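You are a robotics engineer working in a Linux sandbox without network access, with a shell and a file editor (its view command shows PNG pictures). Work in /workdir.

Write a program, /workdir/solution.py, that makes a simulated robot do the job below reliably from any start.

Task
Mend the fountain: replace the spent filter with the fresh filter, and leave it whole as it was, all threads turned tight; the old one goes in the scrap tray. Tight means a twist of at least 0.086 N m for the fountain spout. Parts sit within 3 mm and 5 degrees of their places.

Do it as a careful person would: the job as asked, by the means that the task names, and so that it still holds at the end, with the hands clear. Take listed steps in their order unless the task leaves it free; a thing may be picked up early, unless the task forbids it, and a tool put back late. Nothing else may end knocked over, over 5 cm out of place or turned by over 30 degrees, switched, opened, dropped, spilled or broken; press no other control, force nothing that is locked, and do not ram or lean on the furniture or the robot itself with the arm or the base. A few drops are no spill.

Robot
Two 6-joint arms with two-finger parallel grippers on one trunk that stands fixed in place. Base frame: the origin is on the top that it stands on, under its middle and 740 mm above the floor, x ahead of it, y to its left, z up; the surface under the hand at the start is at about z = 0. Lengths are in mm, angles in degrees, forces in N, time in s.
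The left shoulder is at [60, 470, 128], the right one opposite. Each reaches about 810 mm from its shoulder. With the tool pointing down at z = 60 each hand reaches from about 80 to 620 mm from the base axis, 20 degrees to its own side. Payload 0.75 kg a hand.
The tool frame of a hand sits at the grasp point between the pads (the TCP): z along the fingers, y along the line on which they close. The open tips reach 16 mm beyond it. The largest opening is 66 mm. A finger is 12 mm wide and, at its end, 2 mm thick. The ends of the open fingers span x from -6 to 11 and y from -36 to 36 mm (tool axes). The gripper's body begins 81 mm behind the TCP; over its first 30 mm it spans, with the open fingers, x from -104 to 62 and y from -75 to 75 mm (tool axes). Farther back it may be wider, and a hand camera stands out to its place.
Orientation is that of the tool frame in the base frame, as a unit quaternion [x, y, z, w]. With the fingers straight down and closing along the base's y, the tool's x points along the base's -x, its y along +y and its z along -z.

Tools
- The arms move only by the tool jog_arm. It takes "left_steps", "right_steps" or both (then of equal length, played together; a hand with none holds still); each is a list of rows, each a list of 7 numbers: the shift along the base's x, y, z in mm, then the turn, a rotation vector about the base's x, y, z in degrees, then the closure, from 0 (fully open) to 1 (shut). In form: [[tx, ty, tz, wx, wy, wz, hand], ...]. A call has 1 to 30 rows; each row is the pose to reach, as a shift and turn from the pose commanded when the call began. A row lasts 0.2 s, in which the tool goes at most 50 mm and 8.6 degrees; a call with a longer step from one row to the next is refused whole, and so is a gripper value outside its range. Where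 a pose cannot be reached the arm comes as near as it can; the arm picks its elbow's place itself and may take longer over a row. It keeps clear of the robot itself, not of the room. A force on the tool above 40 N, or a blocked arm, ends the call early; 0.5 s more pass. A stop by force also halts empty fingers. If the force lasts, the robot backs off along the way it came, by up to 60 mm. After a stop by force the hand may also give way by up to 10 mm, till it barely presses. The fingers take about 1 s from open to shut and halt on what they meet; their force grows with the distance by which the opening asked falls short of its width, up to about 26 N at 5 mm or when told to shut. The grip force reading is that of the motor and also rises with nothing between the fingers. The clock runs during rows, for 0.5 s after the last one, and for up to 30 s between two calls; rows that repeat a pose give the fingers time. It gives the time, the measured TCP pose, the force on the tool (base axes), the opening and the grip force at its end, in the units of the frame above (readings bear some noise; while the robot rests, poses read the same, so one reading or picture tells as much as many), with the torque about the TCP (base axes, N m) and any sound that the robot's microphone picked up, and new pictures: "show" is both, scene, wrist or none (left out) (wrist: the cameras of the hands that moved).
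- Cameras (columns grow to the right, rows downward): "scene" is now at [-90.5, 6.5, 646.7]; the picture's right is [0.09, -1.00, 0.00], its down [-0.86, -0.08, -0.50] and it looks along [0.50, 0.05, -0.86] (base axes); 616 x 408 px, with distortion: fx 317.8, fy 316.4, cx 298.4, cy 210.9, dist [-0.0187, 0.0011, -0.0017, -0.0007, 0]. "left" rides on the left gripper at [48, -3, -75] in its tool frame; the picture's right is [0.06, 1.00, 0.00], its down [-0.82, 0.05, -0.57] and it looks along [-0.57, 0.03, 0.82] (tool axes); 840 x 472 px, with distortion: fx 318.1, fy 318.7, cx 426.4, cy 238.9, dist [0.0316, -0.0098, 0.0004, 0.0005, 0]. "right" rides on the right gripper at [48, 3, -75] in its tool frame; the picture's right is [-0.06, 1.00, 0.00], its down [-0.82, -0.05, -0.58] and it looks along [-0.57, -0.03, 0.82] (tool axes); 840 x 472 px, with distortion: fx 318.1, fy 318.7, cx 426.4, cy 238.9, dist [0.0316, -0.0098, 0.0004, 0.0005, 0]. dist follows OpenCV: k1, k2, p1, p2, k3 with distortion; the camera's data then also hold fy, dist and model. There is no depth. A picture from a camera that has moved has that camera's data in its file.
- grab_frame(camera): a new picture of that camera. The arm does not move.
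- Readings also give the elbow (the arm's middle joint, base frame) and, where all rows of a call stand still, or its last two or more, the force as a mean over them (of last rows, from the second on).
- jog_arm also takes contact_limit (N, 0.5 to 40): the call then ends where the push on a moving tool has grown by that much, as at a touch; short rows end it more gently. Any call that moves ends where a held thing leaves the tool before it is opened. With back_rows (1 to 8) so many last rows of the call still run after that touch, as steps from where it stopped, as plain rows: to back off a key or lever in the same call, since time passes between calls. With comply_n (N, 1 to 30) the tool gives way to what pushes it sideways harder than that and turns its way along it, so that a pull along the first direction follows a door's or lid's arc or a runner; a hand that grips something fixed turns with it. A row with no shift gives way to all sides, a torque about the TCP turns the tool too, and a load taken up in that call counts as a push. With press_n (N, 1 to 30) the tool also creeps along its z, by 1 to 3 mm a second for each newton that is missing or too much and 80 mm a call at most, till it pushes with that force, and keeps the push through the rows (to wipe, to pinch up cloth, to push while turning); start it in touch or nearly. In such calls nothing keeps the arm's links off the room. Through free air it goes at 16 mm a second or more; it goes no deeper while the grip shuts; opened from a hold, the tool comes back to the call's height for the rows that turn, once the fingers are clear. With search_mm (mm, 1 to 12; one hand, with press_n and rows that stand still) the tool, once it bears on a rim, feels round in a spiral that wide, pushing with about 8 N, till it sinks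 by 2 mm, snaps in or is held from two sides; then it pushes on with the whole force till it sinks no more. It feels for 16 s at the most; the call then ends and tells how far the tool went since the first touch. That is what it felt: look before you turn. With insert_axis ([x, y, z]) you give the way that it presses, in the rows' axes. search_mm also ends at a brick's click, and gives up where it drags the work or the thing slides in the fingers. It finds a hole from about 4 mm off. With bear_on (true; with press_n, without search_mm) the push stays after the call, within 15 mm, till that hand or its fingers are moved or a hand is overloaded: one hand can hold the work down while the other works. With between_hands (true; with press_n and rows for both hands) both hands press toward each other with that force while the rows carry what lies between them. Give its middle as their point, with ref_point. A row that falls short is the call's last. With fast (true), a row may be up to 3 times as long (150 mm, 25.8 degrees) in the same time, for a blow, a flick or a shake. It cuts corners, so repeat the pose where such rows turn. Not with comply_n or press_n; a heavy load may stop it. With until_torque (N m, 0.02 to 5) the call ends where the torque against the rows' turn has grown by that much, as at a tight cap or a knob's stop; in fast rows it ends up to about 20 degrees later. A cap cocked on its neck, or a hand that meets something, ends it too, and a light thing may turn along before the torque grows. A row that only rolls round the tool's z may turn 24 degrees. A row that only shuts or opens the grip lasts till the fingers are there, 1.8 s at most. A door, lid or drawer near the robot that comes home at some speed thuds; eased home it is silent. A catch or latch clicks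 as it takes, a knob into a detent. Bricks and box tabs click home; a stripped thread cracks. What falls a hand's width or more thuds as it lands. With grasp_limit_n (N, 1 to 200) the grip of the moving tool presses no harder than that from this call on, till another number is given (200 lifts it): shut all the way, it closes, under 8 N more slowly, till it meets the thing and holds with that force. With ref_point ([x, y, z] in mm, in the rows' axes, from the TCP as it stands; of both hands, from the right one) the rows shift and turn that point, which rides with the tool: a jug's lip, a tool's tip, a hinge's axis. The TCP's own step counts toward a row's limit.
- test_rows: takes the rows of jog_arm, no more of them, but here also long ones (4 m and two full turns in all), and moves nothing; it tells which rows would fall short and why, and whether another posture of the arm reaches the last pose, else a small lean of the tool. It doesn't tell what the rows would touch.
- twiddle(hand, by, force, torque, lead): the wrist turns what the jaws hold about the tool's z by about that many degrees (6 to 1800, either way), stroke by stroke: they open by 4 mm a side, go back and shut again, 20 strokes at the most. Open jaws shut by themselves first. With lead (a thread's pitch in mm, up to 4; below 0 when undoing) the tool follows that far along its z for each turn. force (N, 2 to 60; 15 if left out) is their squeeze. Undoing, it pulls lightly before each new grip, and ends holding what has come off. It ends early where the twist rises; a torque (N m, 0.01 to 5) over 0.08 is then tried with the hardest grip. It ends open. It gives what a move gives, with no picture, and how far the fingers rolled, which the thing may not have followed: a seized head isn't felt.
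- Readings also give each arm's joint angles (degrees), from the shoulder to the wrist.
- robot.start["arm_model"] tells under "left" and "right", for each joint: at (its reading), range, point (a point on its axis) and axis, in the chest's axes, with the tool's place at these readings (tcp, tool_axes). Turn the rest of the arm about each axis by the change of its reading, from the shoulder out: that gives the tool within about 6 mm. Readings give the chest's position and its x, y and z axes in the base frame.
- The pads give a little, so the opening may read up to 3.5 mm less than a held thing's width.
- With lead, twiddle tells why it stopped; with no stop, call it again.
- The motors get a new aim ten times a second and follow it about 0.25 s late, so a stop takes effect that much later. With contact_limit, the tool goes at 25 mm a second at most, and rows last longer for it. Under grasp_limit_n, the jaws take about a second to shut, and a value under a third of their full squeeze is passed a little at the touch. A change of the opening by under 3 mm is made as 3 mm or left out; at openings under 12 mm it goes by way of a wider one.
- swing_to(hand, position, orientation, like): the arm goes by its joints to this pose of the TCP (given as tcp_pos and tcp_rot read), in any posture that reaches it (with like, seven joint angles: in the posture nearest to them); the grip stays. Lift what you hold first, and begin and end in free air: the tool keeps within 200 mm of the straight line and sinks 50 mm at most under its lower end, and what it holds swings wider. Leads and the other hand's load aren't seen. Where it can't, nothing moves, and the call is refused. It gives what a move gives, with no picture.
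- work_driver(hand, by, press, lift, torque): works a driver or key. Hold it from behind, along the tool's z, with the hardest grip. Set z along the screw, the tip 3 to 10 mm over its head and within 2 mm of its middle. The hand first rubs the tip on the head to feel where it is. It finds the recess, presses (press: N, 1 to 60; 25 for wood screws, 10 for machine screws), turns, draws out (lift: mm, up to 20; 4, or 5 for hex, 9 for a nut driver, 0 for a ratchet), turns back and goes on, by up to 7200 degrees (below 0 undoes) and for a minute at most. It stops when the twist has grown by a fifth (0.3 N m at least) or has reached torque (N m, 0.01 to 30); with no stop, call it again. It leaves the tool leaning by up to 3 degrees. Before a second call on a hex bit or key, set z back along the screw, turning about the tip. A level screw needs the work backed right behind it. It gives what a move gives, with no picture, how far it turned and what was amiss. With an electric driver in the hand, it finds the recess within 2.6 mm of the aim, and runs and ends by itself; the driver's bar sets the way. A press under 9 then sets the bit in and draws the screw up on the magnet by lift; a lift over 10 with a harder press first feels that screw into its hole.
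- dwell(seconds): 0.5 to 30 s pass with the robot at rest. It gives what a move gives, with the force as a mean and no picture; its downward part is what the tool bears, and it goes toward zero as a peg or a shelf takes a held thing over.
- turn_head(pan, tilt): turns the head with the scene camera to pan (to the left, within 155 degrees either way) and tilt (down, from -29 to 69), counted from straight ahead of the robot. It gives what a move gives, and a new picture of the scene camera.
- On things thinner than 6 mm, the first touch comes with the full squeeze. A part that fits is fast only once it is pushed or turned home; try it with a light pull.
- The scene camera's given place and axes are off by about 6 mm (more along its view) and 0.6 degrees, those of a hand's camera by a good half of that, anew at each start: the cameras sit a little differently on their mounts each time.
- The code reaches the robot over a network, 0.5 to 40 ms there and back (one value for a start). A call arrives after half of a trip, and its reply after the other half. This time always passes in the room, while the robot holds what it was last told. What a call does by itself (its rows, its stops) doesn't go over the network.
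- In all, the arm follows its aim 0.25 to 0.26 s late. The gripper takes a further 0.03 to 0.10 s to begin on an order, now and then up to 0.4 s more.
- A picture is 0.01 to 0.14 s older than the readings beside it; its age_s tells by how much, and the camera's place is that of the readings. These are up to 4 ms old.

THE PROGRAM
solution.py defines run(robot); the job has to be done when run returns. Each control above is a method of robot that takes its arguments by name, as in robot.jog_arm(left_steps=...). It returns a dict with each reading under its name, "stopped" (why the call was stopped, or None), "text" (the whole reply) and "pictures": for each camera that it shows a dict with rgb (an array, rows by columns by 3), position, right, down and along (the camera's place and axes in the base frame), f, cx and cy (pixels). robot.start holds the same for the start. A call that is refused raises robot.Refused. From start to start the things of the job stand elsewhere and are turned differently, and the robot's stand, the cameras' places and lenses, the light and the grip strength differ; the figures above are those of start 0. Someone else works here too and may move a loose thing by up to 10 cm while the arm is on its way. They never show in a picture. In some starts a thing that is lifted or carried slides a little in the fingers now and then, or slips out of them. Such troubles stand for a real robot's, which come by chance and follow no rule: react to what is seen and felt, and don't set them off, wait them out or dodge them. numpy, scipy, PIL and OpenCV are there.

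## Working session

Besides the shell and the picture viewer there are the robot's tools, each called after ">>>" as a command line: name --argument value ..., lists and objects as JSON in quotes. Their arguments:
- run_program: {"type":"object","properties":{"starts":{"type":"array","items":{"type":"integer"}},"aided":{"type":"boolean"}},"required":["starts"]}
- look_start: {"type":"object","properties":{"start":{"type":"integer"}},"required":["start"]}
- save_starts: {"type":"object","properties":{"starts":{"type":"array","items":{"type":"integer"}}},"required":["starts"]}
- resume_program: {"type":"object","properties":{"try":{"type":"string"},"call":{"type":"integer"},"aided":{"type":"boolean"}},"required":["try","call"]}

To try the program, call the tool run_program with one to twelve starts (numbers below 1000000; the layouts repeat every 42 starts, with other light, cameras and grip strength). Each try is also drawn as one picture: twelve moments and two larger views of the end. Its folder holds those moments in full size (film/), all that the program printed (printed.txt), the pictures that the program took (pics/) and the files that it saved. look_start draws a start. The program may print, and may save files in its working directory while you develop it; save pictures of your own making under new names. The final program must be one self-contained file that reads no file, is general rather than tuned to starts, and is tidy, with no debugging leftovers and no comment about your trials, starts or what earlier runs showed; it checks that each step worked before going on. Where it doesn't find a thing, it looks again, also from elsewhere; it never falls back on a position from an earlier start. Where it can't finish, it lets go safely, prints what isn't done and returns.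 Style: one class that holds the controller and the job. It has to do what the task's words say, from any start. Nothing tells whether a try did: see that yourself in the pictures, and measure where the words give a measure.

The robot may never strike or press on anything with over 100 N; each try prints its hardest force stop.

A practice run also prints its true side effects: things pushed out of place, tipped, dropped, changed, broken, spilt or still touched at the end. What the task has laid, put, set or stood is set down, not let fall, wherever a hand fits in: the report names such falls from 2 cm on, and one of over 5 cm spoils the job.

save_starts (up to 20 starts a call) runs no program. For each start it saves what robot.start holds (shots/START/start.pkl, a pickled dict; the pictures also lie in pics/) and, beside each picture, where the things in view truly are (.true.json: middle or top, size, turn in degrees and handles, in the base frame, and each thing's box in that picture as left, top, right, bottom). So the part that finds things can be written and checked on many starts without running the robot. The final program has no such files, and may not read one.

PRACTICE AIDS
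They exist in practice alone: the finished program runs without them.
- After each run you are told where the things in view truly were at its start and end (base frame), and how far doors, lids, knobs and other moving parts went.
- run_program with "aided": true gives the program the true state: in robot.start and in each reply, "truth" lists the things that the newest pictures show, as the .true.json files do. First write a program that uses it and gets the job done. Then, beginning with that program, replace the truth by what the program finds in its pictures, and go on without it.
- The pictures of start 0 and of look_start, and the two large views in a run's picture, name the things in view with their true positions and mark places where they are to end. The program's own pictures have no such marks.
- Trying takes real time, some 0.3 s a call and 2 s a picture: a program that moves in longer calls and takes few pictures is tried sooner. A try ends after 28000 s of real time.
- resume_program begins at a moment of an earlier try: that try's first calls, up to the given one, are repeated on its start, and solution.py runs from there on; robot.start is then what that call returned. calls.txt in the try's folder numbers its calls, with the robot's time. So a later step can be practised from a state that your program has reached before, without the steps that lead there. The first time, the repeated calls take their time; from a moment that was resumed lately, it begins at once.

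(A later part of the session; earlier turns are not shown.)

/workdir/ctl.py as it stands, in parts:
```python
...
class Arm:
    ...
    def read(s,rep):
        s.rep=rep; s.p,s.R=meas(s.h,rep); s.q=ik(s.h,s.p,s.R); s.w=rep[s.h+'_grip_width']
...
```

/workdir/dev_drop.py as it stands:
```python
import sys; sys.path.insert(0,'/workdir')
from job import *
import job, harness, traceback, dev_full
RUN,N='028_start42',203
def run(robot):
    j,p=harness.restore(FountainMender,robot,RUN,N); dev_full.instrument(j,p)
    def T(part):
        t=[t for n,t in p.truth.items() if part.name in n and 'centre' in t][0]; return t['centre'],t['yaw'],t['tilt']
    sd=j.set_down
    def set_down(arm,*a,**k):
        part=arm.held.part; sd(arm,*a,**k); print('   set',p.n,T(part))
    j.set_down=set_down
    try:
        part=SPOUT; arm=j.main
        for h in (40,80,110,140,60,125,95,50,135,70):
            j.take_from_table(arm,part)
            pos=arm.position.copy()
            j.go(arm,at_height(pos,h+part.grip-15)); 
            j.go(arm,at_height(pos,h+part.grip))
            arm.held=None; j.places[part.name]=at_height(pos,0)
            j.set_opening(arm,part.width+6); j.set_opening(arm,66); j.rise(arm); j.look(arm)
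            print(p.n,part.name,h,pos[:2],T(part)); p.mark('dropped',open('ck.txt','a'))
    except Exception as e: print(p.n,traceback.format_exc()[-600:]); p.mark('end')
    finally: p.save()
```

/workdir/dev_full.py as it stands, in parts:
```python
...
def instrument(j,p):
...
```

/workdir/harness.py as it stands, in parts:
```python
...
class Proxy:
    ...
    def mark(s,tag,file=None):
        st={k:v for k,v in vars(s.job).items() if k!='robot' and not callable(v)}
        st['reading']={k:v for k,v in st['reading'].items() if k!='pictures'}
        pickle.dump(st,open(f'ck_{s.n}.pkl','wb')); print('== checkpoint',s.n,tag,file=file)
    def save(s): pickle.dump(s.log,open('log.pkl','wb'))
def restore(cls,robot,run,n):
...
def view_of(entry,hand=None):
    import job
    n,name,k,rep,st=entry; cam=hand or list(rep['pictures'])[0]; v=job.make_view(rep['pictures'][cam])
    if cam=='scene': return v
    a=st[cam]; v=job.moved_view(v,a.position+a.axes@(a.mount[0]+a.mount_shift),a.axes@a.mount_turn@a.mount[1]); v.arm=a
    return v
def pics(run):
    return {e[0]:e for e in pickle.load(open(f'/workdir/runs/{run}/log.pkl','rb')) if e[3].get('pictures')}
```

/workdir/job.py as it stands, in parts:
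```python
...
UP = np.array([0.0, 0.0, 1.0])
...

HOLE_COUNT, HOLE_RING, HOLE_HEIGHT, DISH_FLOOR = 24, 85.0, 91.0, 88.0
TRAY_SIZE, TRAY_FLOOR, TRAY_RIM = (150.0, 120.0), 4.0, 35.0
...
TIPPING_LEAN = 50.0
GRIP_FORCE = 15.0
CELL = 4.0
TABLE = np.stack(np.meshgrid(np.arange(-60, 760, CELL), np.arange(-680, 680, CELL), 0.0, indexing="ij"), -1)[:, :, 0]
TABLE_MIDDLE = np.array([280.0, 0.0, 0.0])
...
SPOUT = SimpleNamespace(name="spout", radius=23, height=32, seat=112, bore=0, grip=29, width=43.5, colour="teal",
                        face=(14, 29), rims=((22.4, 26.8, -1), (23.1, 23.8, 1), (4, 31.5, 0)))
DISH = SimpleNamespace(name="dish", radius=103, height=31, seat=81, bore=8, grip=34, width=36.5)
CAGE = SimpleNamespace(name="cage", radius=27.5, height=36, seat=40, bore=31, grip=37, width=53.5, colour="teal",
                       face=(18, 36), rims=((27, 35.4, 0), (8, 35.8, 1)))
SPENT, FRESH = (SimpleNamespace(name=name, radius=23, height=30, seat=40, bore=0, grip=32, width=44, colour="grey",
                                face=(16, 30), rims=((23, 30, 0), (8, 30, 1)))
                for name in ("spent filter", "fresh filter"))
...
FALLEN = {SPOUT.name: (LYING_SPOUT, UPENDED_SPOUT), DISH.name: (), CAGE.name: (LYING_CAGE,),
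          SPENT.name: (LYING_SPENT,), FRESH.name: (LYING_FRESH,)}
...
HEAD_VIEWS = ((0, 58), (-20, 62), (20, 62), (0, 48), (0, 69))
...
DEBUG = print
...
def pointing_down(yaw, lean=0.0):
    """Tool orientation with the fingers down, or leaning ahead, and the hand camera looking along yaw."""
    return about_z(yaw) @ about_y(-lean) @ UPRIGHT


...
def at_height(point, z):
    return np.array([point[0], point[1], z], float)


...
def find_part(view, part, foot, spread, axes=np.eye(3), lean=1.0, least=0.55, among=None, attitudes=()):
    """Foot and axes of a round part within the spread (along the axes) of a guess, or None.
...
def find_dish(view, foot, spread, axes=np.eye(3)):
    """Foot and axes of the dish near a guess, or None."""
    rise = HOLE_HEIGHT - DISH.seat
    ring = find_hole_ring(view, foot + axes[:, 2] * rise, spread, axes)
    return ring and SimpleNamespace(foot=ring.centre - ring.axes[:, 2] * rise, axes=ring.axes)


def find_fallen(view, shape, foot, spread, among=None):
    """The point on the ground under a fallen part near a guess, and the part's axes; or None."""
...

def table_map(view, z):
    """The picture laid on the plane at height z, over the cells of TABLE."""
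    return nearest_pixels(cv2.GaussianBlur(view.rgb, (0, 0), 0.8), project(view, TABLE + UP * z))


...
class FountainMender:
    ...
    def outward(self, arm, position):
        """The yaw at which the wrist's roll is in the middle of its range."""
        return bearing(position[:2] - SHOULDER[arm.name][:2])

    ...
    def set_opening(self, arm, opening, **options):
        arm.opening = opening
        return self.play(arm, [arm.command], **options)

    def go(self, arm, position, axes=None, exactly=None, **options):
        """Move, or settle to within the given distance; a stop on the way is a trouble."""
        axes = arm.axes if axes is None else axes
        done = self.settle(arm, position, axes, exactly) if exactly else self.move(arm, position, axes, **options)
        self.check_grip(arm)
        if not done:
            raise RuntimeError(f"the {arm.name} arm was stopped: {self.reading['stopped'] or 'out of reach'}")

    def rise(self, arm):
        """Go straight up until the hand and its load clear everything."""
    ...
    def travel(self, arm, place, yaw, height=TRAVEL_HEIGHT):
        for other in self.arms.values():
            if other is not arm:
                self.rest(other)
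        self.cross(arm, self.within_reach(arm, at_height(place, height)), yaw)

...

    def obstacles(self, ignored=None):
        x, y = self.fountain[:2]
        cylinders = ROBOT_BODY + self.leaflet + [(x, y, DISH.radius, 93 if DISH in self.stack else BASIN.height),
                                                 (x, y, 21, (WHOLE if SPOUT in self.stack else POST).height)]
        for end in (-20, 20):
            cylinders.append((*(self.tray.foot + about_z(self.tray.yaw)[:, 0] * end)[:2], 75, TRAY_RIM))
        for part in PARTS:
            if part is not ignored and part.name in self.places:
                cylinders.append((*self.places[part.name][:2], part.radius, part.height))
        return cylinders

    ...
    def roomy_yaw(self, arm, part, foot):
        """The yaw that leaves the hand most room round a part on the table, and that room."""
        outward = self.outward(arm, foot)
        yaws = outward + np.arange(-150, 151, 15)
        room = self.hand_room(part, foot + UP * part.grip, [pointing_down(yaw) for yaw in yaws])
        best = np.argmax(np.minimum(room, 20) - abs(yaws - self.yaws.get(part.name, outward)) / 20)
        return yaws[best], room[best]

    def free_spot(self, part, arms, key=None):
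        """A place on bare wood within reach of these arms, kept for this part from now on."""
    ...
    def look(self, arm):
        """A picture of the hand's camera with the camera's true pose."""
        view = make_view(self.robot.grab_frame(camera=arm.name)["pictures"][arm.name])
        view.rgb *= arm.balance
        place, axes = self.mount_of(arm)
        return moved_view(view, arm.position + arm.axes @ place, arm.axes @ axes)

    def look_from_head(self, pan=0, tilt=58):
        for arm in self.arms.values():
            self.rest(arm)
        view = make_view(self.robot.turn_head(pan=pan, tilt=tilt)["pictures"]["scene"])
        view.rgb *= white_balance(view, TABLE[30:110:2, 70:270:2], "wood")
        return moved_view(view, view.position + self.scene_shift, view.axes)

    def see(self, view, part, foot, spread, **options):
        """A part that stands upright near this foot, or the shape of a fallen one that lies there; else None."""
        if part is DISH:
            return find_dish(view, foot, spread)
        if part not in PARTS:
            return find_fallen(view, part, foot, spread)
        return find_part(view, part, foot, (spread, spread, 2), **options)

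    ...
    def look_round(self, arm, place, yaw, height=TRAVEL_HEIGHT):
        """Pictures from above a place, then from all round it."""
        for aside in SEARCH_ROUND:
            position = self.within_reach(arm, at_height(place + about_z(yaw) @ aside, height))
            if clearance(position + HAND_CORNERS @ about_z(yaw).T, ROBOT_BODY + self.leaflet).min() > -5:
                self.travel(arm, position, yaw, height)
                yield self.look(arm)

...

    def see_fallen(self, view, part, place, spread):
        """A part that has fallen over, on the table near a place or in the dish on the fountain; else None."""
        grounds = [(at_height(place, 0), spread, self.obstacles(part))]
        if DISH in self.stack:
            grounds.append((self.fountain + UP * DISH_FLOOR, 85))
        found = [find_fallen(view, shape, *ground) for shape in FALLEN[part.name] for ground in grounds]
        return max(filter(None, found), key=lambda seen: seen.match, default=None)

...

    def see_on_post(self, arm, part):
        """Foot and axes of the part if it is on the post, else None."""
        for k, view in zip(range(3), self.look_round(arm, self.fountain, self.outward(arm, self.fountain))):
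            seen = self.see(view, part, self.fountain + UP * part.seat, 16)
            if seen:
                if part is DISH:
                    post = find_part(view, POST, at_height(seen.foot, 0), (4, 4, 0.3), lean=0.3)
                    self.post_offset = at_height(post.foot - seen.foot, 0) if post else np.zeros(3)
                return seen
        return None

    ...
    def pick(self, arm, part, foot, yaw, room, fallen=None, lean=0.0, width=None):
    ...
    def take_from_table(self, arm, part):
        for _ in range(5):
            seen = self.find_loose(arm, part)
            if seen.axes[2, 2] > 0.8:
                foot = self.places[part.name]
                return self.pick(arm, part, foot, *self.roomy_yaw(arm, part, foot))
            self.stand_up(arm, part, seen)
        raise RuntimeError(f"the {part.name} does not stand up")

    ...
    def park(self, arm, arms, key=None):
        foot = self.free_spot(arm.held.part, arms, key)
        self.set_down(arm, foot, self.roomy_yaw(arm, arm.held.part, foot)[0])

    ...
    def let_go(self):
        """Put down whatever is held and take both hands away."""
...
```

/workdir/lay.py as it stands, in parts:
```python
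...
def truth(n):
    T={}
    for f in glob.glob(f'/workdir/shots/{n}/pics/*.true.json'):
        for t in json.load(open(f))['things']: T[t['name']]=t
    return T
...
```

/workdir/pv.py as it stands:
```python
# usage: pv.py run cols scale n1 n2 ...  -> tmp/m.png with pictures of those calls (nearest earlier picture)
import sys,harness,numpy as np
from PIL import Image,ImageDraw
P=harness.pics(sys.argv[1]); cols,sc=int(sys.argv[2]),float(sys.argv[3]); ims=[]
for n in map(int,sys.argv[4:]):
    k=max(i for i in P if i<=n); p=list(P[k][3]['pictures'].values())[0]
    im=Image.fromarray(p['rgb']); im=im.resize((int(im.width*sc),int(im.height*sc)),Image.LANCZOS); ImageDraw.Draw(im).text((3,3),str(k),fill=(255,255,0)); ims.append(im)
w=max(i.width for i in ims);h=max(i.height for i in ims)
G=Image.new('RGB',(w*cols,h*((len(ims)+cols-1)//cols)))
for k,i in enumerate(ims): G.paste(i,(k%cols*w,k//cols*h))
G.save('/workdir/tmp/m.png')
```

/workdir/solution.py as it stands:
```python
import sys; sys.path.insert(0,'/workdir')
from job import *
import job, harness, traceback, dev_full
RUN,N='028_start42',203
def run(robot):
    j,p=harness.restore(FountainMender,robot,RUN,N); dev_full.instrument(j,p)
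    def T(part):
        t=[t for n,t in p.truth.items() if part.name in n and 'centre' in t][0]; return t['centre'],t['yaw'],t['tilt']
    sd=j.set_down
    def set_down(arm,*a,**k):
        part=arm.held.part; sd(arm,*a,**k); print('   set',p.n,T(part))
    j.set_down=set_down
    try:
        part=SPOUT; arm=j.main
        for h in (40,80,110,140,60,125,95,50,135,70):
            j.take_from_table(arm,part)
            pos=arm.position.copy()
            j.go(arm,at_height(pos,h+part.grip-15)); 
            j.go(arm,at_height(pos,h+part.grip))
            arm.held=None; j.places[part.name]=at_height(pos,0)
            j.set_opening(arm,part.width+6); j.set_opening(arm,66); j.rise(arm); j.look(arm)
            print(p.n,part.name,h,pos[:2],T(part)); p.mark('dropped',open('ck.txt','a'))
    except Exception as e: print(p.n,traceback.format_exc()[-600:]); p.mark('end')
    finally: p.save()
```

```bash
cd /workdir && grep -H LOST runs/*/debug.txt | cut -c1-160; ls runs | tail -20
```

```text
runs/024_start5/debug.txt:242 LOST fresh filter [ 351.61 -229.37   88.4 ] 25.2
runs/027_start30/debug.txt:191 LOST spent filter [330.72  26.47 105.42] 20.4
runs/027_start41/debug.txt:212 LOST spent filter [129.1  199.12 195.25] 8.2
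runs/028_start40/debug.txt:263 LOST cage [233.12  -9.54  85.96] 47.2
runs/028_start45/debug.txt:277 LOST dish [ 52.77 197.71 161.02] 7.0
runs/028_start47/debug.txt:176 LOST spent filter [308.46 -49.47 155.74] 13.1
runs/028_start72/debug.txt:312 LOST dish [133.1  156.88  87.9 ] 17.9
027_start21
027_start30
027_start37
027_start38
027_start39
027_start41
028_start21
028_start30
028_start40
028_start42
028_start43
028_start44
028_start45
028_start47
028_start48
028_start63
028_start72
028_start9
029_start42
030_start42
```

```bash
cd /workdir && python - <<'EOF'
s=open('job.py').read()
old=s[s.index("    def see_fallen(self, view, part, place, spread):"):s.index("    def see_on_post(self, arm, part):")]
new='''    def see_astray(self, view, part, place, spread):
        """The best fit of a part, upright or fallen, on the table round a place or in the dish; or None."""
        grounds = [(at_height(place, 0), spread, self.obstacles(part))]
        if self.dish_foot() is not None:
            grounds.append((self.dish_foot() + UP * DISH_FLOOR, 85, None))
        found = [self.see(view, shape, foot, spread, among=among)
                 for shape in (part, *FALLEN[part.name]) for foot, spread, among in grounds]
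        return max(filter(None, found), key=lambda seen: seen.match, default=None)

    def find_loose(self, arm, part):
        """Foot and axes of a loose part; if the hand's camera does not find it, the head looks for it too."""
        for head_view in HEAD_VIEWS[:3]:
            place = self.places[part.name]
            for view in self.look_round(arm, place, self.roomy_yaw(arm, part, place)[0]):
                seen = self.see(view, part, place, 35)
                if part is DISH:
                    seen = seen or self.see(view, part, place, 130)
                elif seen is None or seen.match < SURE_MATCH:
                    found = filter(None, (seen, self.see_astray(view, part, place, 130)))
                    seen = max(found, key=lambda one: one.match, default=None)
                DEBUG("loose", part.name, seen and (seen.foot, seen.axes[:, 2], getattr(seen, "match", 1)))
                if seen:
                    self.places[part.name] = at_height(seen.foot, 0)
                    return seen
            if part is not DISH:
                seen = self.see_astray(self.look_from_head(*head_view), part, place, 450)
                self.places[part.name] = at_height(seen.foot, 0) if seen else place
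        raise RuntimeError(f"the {part.name} is not in sight")

'''
s=s.replace(old,new)
s=s.replace("HOLE_COUNT, HOLE_RING, HOLE_HEIGHT, DISH_FLOOR = 24, 85.0, 91.0, 88.0","HOLE_COUNT, HOLE_RING, HOLE_HEIGHT, DISH_FLOOR = 24, 85.0, 91.0, 7.0")
s=s.replace("GRIP_FORCE = 15.0\n","GRIP_FORCE = 15.0\nSURE_MATCH = 0.8\n")
s=s.replace("return find_fallen(view, part, foot, spread)\n","return find_fallen(view, part, foot, spread, **options)\n")
s=s.replace('''    def obstacles(self, ignored=None):
''','''    def dish_foot(self):
        return self.fountain + UP * DISH.seat if DISH in self.stack else self.places.get(DISH.name)

    def obstacles(self, ignored=None):
''')
open('job.py','w').write(s)
EOF
cat > t_match.py <<'EOF'
import harness, job, numpy as np, sys, re
from job import *
# matches of upright parts in hand pictures against truth
for run in sys.argv[1:]:
    P=harness.pics(run); out={}
    for n,e in P.items():
        cam=list(e[3]['pictures'])[0]
        if cam=='scene' or e[4][cam].held: continue
        v=harness.view_of(e); v.rgb*=v.arm.balance
        if v.arm.position[2]<150: continue
        for t in e[3].get('truth',[]):
            for part in (SPOUT,CAGE,FRESH):
                if part.name in t['name'] and 'centre' in t and t['foot_top_z'][0]<3 and t['tilt']<5 and np.linalg.norm(np.array(t['centre'][:2])-v.arm.position[:2])<100:
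                    s=find_part(v,part,at_height(t['centre'],0),(35,35,2))
                    out.setdefault(part.name,[]).append(round(s.match,2) if s else None)
    print(run,out)
EOF
python t_match.py 028_start42 028_start44 028_start48 028_start63 028_start9 028_start21 2>&1 | sed 's/np.float64//g'
```

```text
028_start42 {'spout': [(0.95), (0.96)], 'cage': [(0.74), (0.79)], 'fresh filter': [(0.78)]}
028_start44 {'fresh filter': [None, (0.69), (0.77)], 'spout': [(0.91), (0.9)], 'cage': [(0.78), (0.75)]}
028_start48 {'spout': [(0.96), (0.91), (0.93)], 'cage': [(0.78), (0.78)], 'fresh filter': [(0.75)]}
028_start63 {'fresh filter': [None, (0.76), (0.67)], 'spout': [(0.98), (0.97)], 'cage': [(0.83), (0.8)]}
028_start9 {'spout': [(0.97), (0.96), (0.96)], 'cage': [(0.82), (0.84)], 'fresh filter': [(0.69)]}
028_start21 {'fresh filter': [None, (0.75), (0.69)], 'spout': [(0.91), (0.91)], 'cage': [(0.8), (0.81)]}
```

```bash
cd /workdir && cat > t_match.py <<'EOF'
import harness, job, numpy as np, sys, re, time
from job import *
from multiprocessing import Pool
# matches of upright / fallen shapes in hand pictures against truth
def one(run):
    P=harness.pics(run); out=[]
    for n,e in P.items():
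        cam=list(e[3]['pictures'])[0]
        if cam=='scene' or e[4][cam].held: continue
        v=harness.view_of(e); v.rgb*=v.arm.balance
        if v.arm.position[2]<150: continue
        for t in e[3].get('truth',[]):
            for part in (SPOUT,CAGE,FRESH,SPENT):
                if part.name in t['name'] and 'centre' in t and t['foot_top_z'][0]<5 and np.linalg.norm(np.array(t['centre'][:2])-v.arm.position[:2])<100:
                    f=at_height(t['centre'],0); t0=time.time()
                    r=[find_part(v,part,f,(35,35,2),least=0.3),find_part(v,part,f,(130,130,2),least=0.3)]+[find_fallen(v,sh,f,130) for sh in FALLEN[part.name]]
                    out.append(f"{run[4:]} {n} {part.name[:5]} tilt {t['tilt']:.0f} "+' '.join(f"{s.match:.2f}@{np.linalg.norm((s.foot-f)[:2]):.0f}" if s else '-' for s in r)+f" {time.time()-t0:.1f}s")
    return out
with Pool(4) as p: L=sum(p.map(one,sys.argv[1:]),[])
print('\n'.join(sorted(L,key=lambda l:l.split()[2:5])))
EOF
nproc; python t_match.py 028_start42 028_start44 028_start48 028_start63 028_start43 028_start47 027_start41 029_start42 2>&1 | cut -c1-100
```

```text
2
start42 173 cage tilt 0 0.74@11 0.74@11 - 2.8s
start42 241 cage tilt 0 0.79@11 0.79@11 - 2.7s
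start44 171 cage tilt 0 0.78@6 0.78@6 - 2.7s
start44 230 cage tilt 0 0.75@6 0.75@6 - 2.6s
start48 180 cage tilt 0 0.78@10 0.78@10 - 2.3s
start48 283 cage tilt 0 0.78@10 0.78@10 - 2.6s
start63 171 cage tilt 0 0.83@14 0.83@14 - 2.6s
start63 255 cage tilt 0 0.80@14 0.80@14 - 2.5s
start43 174 cage tilt 0 0.80@4 0.80@4 - 2.6s
start43 238 cage tilt 0 0.80@4 0.80@4 - 2.6s
start43 253 cage tilt 0 0.84@5 0.84@5 0.66@9 2.5s
start47 165 cage tilt 0 0.83@9 0.83@9 - 2.5s
start47 270 cage tilt 0 0.83@9 0.83@9 - 1.7s
start41 173 cage tilt 0 0.75@5 0.75@5 - 2.6s
start42 227 cage tilt 0 0.81@11 0.81@11 - 2.5s
start42 244 cage tilt 0 0.86@11 0.86@11 - 1.9s
start42 246 cage tilt 0 0.84@11 0.84@11 - 2.0s
start42 261 cage tilt 0 0.79@11 0.79@11 - 1.9s
start42 263 cage tilt 0 0.80@10 0.80@10 - 1.9s
start42 279 cage tilt 0 0.81@11 0.81@11 - 1.8s
start42 281 cage tilt 0 0.81@11 0.81@11 - 1.3s
start42 300 cage tilt 0 0.83@11 0.83@11 - 1.2s
start42 302 cage tilt 0 0.85@11 0.85@11 - 1.2s
start42 317 cage tilt 0 0.78@11 0.78@11 - 1.2s
start42 319 cage tilt 0 0.84@11 0.84@11 - 1.2s
start42 337 cage tilt 0 0.88@11 0.88@11 - 1.2s
start43 393 cage tilt 90 - - 0.76@3 2.4s
start43 395 cage tilt 90 0.36@6 0.36@6 0.81@3 2.1s
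start43 399 cage tilt 90 0.37@4 0.37@4 0.92@2 2.2s
start43 405 cage tilt 90 0.43@2 0.43@2 0.80@3 1.3s
start43 409 cage tilt 90 0.38@1 0.38@1 0.92@2 1.2s
start43 428 cage tilt 90 0.40@4 0.40@4 0.76@3 1.2s
start43 432 cage tilt 90 0.35@2 0.35@2 0.90@2 1.3s
start42 206 fresh tilt 0 0.78@14 0.78@14 - 3.2s
start44 42 fresh tilt 0 - - - 3.4s
start44 44 fresh tilt 0 0.69@9 0.69@9 - 4.2s
start44 202 fresh tilt 0 0.77@9 0.77@9 - 3.9s
start48 213 fresh tilt 0 0.75@8 0.75@8 - 3.9s
start63 22 fresh tilt 0 - - - 3.3s
start63 24 fresh tilt 0 0.76@10 0.76@10 - 3.7s
start63 229 fresh tilt 0 0.67@10 0.67@10 - 4.3s
start43 208 fresh tilt 0 0.68@1 0.68@1 - 6.4s
start47 115 fresh tilt 0 0.81@6 0.81@6 - 5.1s
start47 243 fresh tilt 0 0.65@7 0.65@7 - 2.9s
start41 118 fresh tilt 0 0.71@4 0.71@4 - 4.7s
start42 340 fresh tilt 0 0.77@14 0.77@14 - 1.4s
start42 358 fresh tilt 0 0.76@15 0.76@15 - 1.4s
start42 360 fresh tilt 0 0.72@14 0.72@14 - 1.4s
start42 376 fresh tilt 0 0.72@15 0.72@15 - 1.3s
start42 378 fresh tilt 0 0.73@15 0.73@15 - 1.3s
start42 394 fresh tilt 0 0.69@15 0.69@15 - 1.3s
start42 396 fresh tilt 0 0.71@15 0.71@15 - 1.3s
start42 410 fresh tilt 0 0.65@14 0.65@14 - 1.3s
start42 412 fresh tilt 0 0.67@14 0.67@14 - 1.3s
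start42 426 fresh tilt 0 0.72@14 0.72@14 - 1.3s
start42 428 fresh tilt 0 0.68@14 0.68@14 - 1.3s
start42 443 fresh tilt 0 0.68@14 0.68@14 - 1.3s
start42 201 spent tilt 0 0.79@9 0.79@9 - 1.8s
start42 203 spent tilt 0 0.72@10 0.72@10 - 1.7s
start44 197 spent tilt 0 0.79@4 0.79@4 - 2.0s
start44 199 spent tilt 0 0.74@4 0.74@4 - 1.8s
start48 208 spent tilt 0 0.77@8 0.77@8 - 1.8s
start48 210 spent tilt 0 0.79@8 0.79@8 - 1.8s
start63 196 spent tilt 0 0.78@17 0.78@17 - 1.9s
start63 199 spent tilt 0 0.76@7 0.76@7 - 1.9s
start63 224 spent tilt 0 0.74@7 0.74@7 - 1.7s
start63 226 spent tilt 0 0.78@7 0.78@7 - 1.8s
start43 203 spent tilt 0 0.75@4 0.75@4 - 1.6s
start43 205 spent tilt 0 0.79@4 0.79@4 - 1.7s
start47 211 spent tilt 0 0.80@3 0.80@3 - 1.7s
start47 214 spent tilt 0 0.78@6 0.78@6 - 1.8s
start47 238 spent tilt 0 0.75@5 0.75@5 - 1.8s
start47 240 spent tilt 0 0.84@4 0.84@4 - 1.6s
start41 198 spent tilt 0 0.79@5 0.79@5 - 1.7s
start41 201 spent tilt 0 0.77@4 0.77@4 - 1.8s
start42 123 spout tilt 0 0.95@11 0.95@11 - - 5.0s
start42 308 spout tilt 0 0.96@11 0.96@11 - - 5.2s
start44 119 spout tilt 0 0.91@5 0.91@5 - - 5.0s
start44 305 spout tilt 0 0.90@5 0.90@5 - - 5.1s
start48 126 spout tilt 0 0.96@7 0.96@7 - - 5.0s
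start48 128 spout tilt 0 0.91@8 0.91@8 - - 4.8s
start48 360 spout tilt 0 0.93@8 0.93@8 - - 5.1s
start63 122 spout tilt 0 0.98@16 0.98@16 - - 5.0s
start63 319 spout tilt 0 0.97@16 0.97@16 - - 5.3s
start43 119 spout tilt 0 0.92@4 0.92@4 - - 4.7s
start43 399 spout tilt 0 0.94@3 0.94@3 - - 4.2s
start43 409 spout tilt 0 0.94@3 0.94@3 - - 2.6s
start43 413 spout tilt 0 0.96@4 0.96@4 0.62@121 - 2.6s
start43 432 spout tilt 0 0.90@2 0.90@2 - - 2.6s
start47 115 spout tilt 0 0.95@8 0.95@8 - - 5.3s
start47 342 spout tilt 0 0.93@8 0.93@8 - - 3.9s
start41 118 spout tilt 0 0.94@5 0.94@5 - - 4.7s
start42 205 spout tilt 0 0.94@11 0.94@11 - - 5.2s
start42 225 spout tilt 74 0.32@9 0.32@9 0.76@12 - 5.0s
```

```bash
cd /workdir && python - <<'EOF'
s=open('job.py').read()
old=s[s.index("    def see_astray(self, view, part, place, spread):"):s.index("    def see_on_post(self, arm, part):")]
new='''    def see_astray(self, view, part, place, spread):
        """The best fit of a part, upright or fallen, on the table round a place or in the dish; or None."""
        if part is DISH:
            return find_dish(view, place, spread)
        grounds = [(place, spread, self.obstacles(part))]
        if self.dish_foot() is not None:
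            grounds.append((self.dish_foot() + UP * DISH_FLOOR, 85, None))
        found = [self.see(view, shape, foot, spread, among=among)
                 for shape in (part, *FALLEN[part.name]) for foot, spread, among in grounds]
        return max(filter(None, found), key=lambda seen: seen.match + 0.1 * is_upright(seen), default=None)

    def find_loose(self, arm, part):
        """Foot and axes of a loose part; if the hand's camera does not find it, the head looks for it too."""
        for head_view in HEAD_VIEWS[:3]:
            place = self.places[part.name]
            for view in self.look_round(arm, place, self.roomy_yaw(arm, part, place)[0]):
                seen = self.see(view, part, place, 35) or self.see_astray(view, part, place, 130)
                DEBUG("loose", part.name, seen and (seen.foot, seen.axes[:, 2], getattr(seen, "match", 1)))
                if seen:
                    self.places[part.name] = at_height(seen.foot, 0)
                    return seen
            if part is not DISH:
                seen = self.see_astray(self.look_from_head(*head_view), part, place, 450)
                self.places[part.name] = at_height(seen.foot, 0) if seen else place
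        raise RuntimeError(f"the {part.name} is not in sight")

'''
s=s.replace(old,new)
s=s.replace("SURE_MATCH = 0.8\n","")
s=s.replace('''def table_map(view, z):''','''def is_upright(seen):
    return seen.axes[2, 2] > 0.8


def table_map(view, z):''')
s=s.replace('''            if seen.axes[2, 2] > 0.8:
                foot = self.places[part.name]
                return self.pick(arm, part, foot, *self.roomy_yaw(arm, part, foot))
''','''            if is_upright(seen):
                return self.pick(arm, part, seen.foot, *self.roomy_yaw(arm, part, seen.foot))
''')
open('job.py','w').write(s)
EOF
cp dev_drop.py solution.py; python -c "import job"
```

```text
(no output)
```

>>> resume_program --try "028_start42" --call 203 --aided true

```text
start 42: the program ran to its end; ended at 929 s after 356 calls; force stops 0; side effects: none; picture: runs/031_start42/film.png
truly, at the start (base frame, mm): fountain basin middle [253.0, 26.0, 61.0], turned -81.0 degrees; fresh filter middle [285.0, -296.0, 15.0], turned -64.0 degrees; drinking dish middle [253.0, 26.0, 97.0], turned -81.0 degrees; fountain spout middle [253.0, 26.0, 128.0], turned -81.0 degrees; scrap top [271.0, 380.0, 4.0], turned -100.0 degrees; leaflet middle [527.0, -119.0, 133.0], turned -90.0 degrees; scrap tray middle [271.0, 380.0, 18.0], turned -100.0 degrees
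truly, at the end (base frame, mm): fountain basin middle [253.0, 26.0, 61.0], turned -81.0 degrees; fresh filter middle [285.0, -296.0, 15.0], turned -64.0 degrees; filter cage middle [338.0, 212.0, 18.0], turned -57.0 degrees; drinking dish middle [85.0, 192.0, 16.0], turned -101.0 degrees; fountain spout middle [610.0, 122.0, 16.0], turned 103.0 degrees; spent filter middle [273.0, 378.0, 19.0], turned -25.0 degrees; scrap top [272.0, 380.0, 4.0], turned -100.0 degrees; leaflet middle [527.0, -119.0, 133.0], turned -90.0 degrees; scrap tray middle [272.0, 380.0, 18.0], turned -100.0 degrees
221 spout 40 [447.01 188.44] ([438.0, 200.0, 16.0], -41.0, 0)
240 spout 80 [434.65 190.68] ([389.0, 228.0, 16.0], -173.0, 180)
   set 268 ([445.0, 205.0, 20.0], 109.0, 74)
   set 298 ([456.0, 216.0, 16.0], 58.0, 0)
   !! 313 jog_arm ['heard: thud']
316 spout 110 [449.06 203.62] ([472.0, 205.0, 16.0], 57.0, 0)
   !! 331 jog_arm ['heard: thud']
334 spout 140 [460.72 199.18] ([315.0, 267.0, 20.0], 174.0, 74)
   set 373 ([466.0, 218.0, 16.0], 80.0, 0)
392 spout 60 [455.45 208.99] ([423.0, 240.0, 16.0], 46.0, 180)
   set 420 ([446.0, 202.0, 20.0], 29.0, 74)
   set 451 ([461.0, 223.0, 16.0], 61.0, 0)
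   !! 466 jog_arm ['heard: thud']
469 spout 125 [452.95 210.74] ([537.0, 171.0, 16.0], 49.0, 180)
   set 498 ([446.0, 200.0, 19.0], 128.0, 73)
   set 523 ([458.0, 214.0, 16.0], 100.0, 0)
   !! 538 jog_arm ['heard: thud']
541 spout 95 [446.73 205.39] ([610.0, 122.0, 16.0], 103.0, 0)
559 Traceback (most recent call last):
  File "solution.py", line 16, in run
    j.take_from_table(arm,part)
    ~~~~~~~~~~~~~~~~~^^^^^^^^^^
  File "/workdir/job.py", line 1048, in take_from_table
    return self.pick(arm, part, seen.foot, *self.roomy_yaw(arm, part, seen.foot))
           ~~~~~~~~~^^^^^^^^^^^^^^^^^^^^^^^^^^^^^^^^^^^^^^^^^^^^^^^^^^^^^^^^^^^^^
  File "/workdir/job.py", line 1012, in pick
    raise RuntimeError(f"the {arm.name} hand cannot get at the {part.name}")
RuntimeError: the left hand cannot get at the spout

== checkpoint 559 end
```

```bash
cd /workdir && cat > dev_drop.py <<'EOF'
import sys; sys.path.insert(0,'/workdir')
from job import *
import job, harness, traceback, dev_full
RUN,N='028_start42',203
def run(robot):
    j,p=harness.restore(FountainMender,robot,RUN,N); dev_full.instrument(j,p)
    def T(part):
        t=[t for n,t in p.truth.items() if part.name in n and 'centre' in t][0]; return t['centre'],t['yaw'],t['tilt']
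    sd=j.set_down
    def set_down(arm,*a,**k):
        part=arm.held.part; sd(arm,*a,**k); print('   set',p.n,T(part))
    j.set_down=set_down
    for part,arm in ((CAGE,j.arms['left']),(FRESH,j.arms['right'])):
      try:
        for h,yaw,lean in ((50,90,62),(60,-90,65),(45,60,60),(80,-60,60),(50,-110,60),(0,0,0)):
            j.take_from_table(arm,part)
            if h==0: j.park(arm,[arm]); break
            pos=j.free_spot(part,[arm]); j.travel(arm,pos,j.outward(arm,pos)+yaw)
            j.go(arm,at_height(pos,140),pointing_down(j.outward(arm,pos)+yaw,lean))
            j.go(arm,at_height(pos,h))
            arm.held=None; j.places[part.name]=at_height(pos,0)
            j.set_opening(arm,66); j.rise(arm); j.look(arm)
            print(p.n,part.name,h,pos[:2],T(part)); p.mark('dropped',open('ck.txt','a'))
      except Exception as e: print(p.n,traceback.format_exc()[-400:]); p.mark('end'); j.let_go()
    p.save()
EOF
cp dev_drop.py solution.py
```

```text
(no output)
```

>>> resume_program --try "028_start42" --call 203 --aided true

```text
start 42: the program ran to its end; ended at 766 s after 264 calls; force stops 0; side effects: none; picture: runs/032_start42/film.png
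truly, at the start (base frame, mm): fountain basin middle [253.0, 26.0, 61.0], turned -81.0 degrees; fresh filter middle [285.0, -296.0, 15.0], turned -64.0 degrees; drinking dish middle [253.0, 26.0, 97.0], turned -81.0 degrees; fountain spout middle [253.0, 26.0, 128.0], turned -81.0 degrees; scrap top [271.0, 380.0, 4.0], turned -100.0 degrees; leaflet middle [527.0, -119.0, 133.0], turned -90.0 degrees; scrap tray middle [271.0, 380.0, 18.0], turned -100.0 degrees
truly, at the end (base frame, mm): 
221 cage 50 [332. 208.] ([341.0, 219.0, 28.0], -41.0, 90)
   set 247 ([363.0, 254.0, 18.0], 65.0, 0)
267 cage 60 [332. 208.] ([367.0, 255.0, 21.0], -124.0, 174)
280 ~~~~~^^^^^^^^^^^^^^^^^^^^^^^^^^^^^^^^^^^^^^^^^^^^^^^^^^^^^^^^^^^^^
  File "/workdir/job.py", line 1014, in pick
    self.close_in(arm, fallen or part, foot, pointing_down(yaw, lean))
    ~~~~~~~~~~~~~^^^^^^^^^^^^^^^^^^^^^^^^^^^^^^^^^^^^^^^^^^^^^^^^^^^^^
  File "/workdir/job.py", line 995, in close_in
    raise RuntimeError("it is no longer where it was")
RuntimeError: it is no longer where it was

== checkpoint 280 end
304 fresh filter 50 [ 284. -160.] ([285.0, -296.0, 15.0], -64.0, 0)
   set 335 ([285.0, -296.0, 15.0], -64.0, 0)
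354 fresh filter 60 [ 284. -160.] ([285.0, -296.0, 15.0], -64.0, 0)
374 fresh filter 45 [ 284. -160.] ([285.0, -296.0, 15.0], -64.0, 0)
   set 401 ([285.0, -296.0, 15.0], -64.0, 0)
419 fresh filter 80 [ 284. -160.] ([285.0, -296.0, 15.0], -64.0, 0)
439 fresh filter 50 [ 284. -160.] ([285.0, -296.0, 15.0], -64.0, 0)
   set 467 ([285.0, -296.0, 15.0], -64.0, 0)
```

```bash
cd /workdir && cut -c1-170 runs/032_start42/debug.txt | sed -n 1,70p; python pv.py 032_start42 3 0.6 267 269 278 280 304 335 354 374 467
```

```text
205 loose cage (array([331.56, 206.74,   2.18]), array([0., 0., 1.]), np.float64(0.8294573643410853))
205 take cage [331.56 206.74   2.18] -44.11149046246871 32.33514220204876 None 0.0 None
223 loose cage (array([331.17, 213.4 ,   2.01]), array([-0.66, -0.75,  0.  ]), np.float64(0.9126984126984127))
223 take cage [331.17 213.4    2.01] -131.2912182109897 30.025650118523373 (90,) 0 53.5
232 stand [332. 208.   0.] (np.float64(-133.92717072420845), 50.0) 25.040716585180945
239 set down cage 3.691565117537287
247 loose cage (array([353.55, 249.19,   1.26]), array([-0., -0.,  1.]), np.float64(0.9076923076923077))
249 loose cage (array([354.41, 248.43,   2.37]), array([-0.,  0.,  1.]), np.float64(0.7769230769230769))
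249 take cage [354.41 248.43   2.37] -126.9652574684894 27.224954561029662 None 0.0 None
269 loose cage None
271 loose cage (array([368.42, 256.2 ,   2.45]), array([0.  , 0.01, 1.  ]), np.float64(0.8062015503875969))
271 take cage [368.42 256.2    2.45] -139.73056959180644 32.59768950695816 None 0.0 None
285 loose fresh filter (array([ 297.85, -301.73,    0.51]), array([-0.01, -0.  ,  1.  ]), np.float64(0.7295081967213115))
285 take fresh filter [ 297.85 -301.73    0.51] 35.27841064137153 70.54299088063676 None 0.0 None
306 loose fresh filter (array([ 294.47, -175.54,   -4.63]), array([-0.83,  0.55, -0.09]), np.float64(0.6651162790697674))
306 take fresh filter [ 294.47 -175.54   -4.63] 146.3481594755642 34.747598983303675 (90,) 0 44
316 stand [ 284. -160.    0.] (np.float64(144.14885298579384), 50.0) 42.381992400891676
327 set down fresh filter -13.281182414671463
335 loose fresh filter (array([ 290.08, -164.56,   -0.47]), array([-0.,  0.,  1.]), np.float64(0.725))
337 loose fresh filter (array([ 289.93, -164.72,   -0.4 ]), array([-0.01,  0.01,  1.  ]), np.float64(0.768595041322314))
337 take fresh filter [ 289.93 -164.72   -0.4 ] 143.01299707039482 40.099725092019554 None 0.0 None
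357 loose fresh filter (array([ 296.08, -193.43,   -0.5 ]), array([-0., -0.,  1.]), np.float64(0.7899159663865546))
357 take fresh filter [ 296.08 -193.43   -0.5 ] 139.51599522193595 49.00841153796111 None 0.0 None
376 loose fresh filter (array([ 293.04, -166.95,   -3.7 ]), array([-0.46,  0.89, -0.01]), np.float64(0.7627906976744186))
376 take fresh filter [ 293.04 -166.95   -3.7 ] 117.28478245808024 36.59527013950333 (90,) 0 44
385 stand [ 284. -160.    0.] (np.float64(144.14885298579384), 50.0) 42.381992400891676
393 set down fresh filter -0.34582658661376087
401 loose fresh filter (array([ 291.97, -166.38,   -0.21]), array([-0.,  0.,  1.]), np.float64(0.775))
403 loose fresh filter (array([ 291.98, -166.77,   -0.71]), array([-0.01,  0.  ,  1.  ]), np.float64(0.7377049180327869))
403 take fresh filter [ 291.98 -166.77   -0.71] 142.58345374339393 43.34050362330416 None 0.0 None
422 loose fresh filter (array([ 313.08, -156.71,   -0.33]), array([-0.,  0.,  1.]), np.float64(0.7833333333333333))
422 take fresh filter [ 313.08 -156.71   -0.33] 141.06828697931695 49.337561843829036 None 0.0 None
442 loose fresh filter (array([ 296.63, -183.05,   -0.69]), array([-0.,  0.,  1.]), np.float64(0.8083333333333333))
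442 take fresh filter [ 296.63 -183.05   -0.69] 140.4898536995479 48.614023047342414 None 0.0 None
461 set down fresh filter -0.7782019873723272
```

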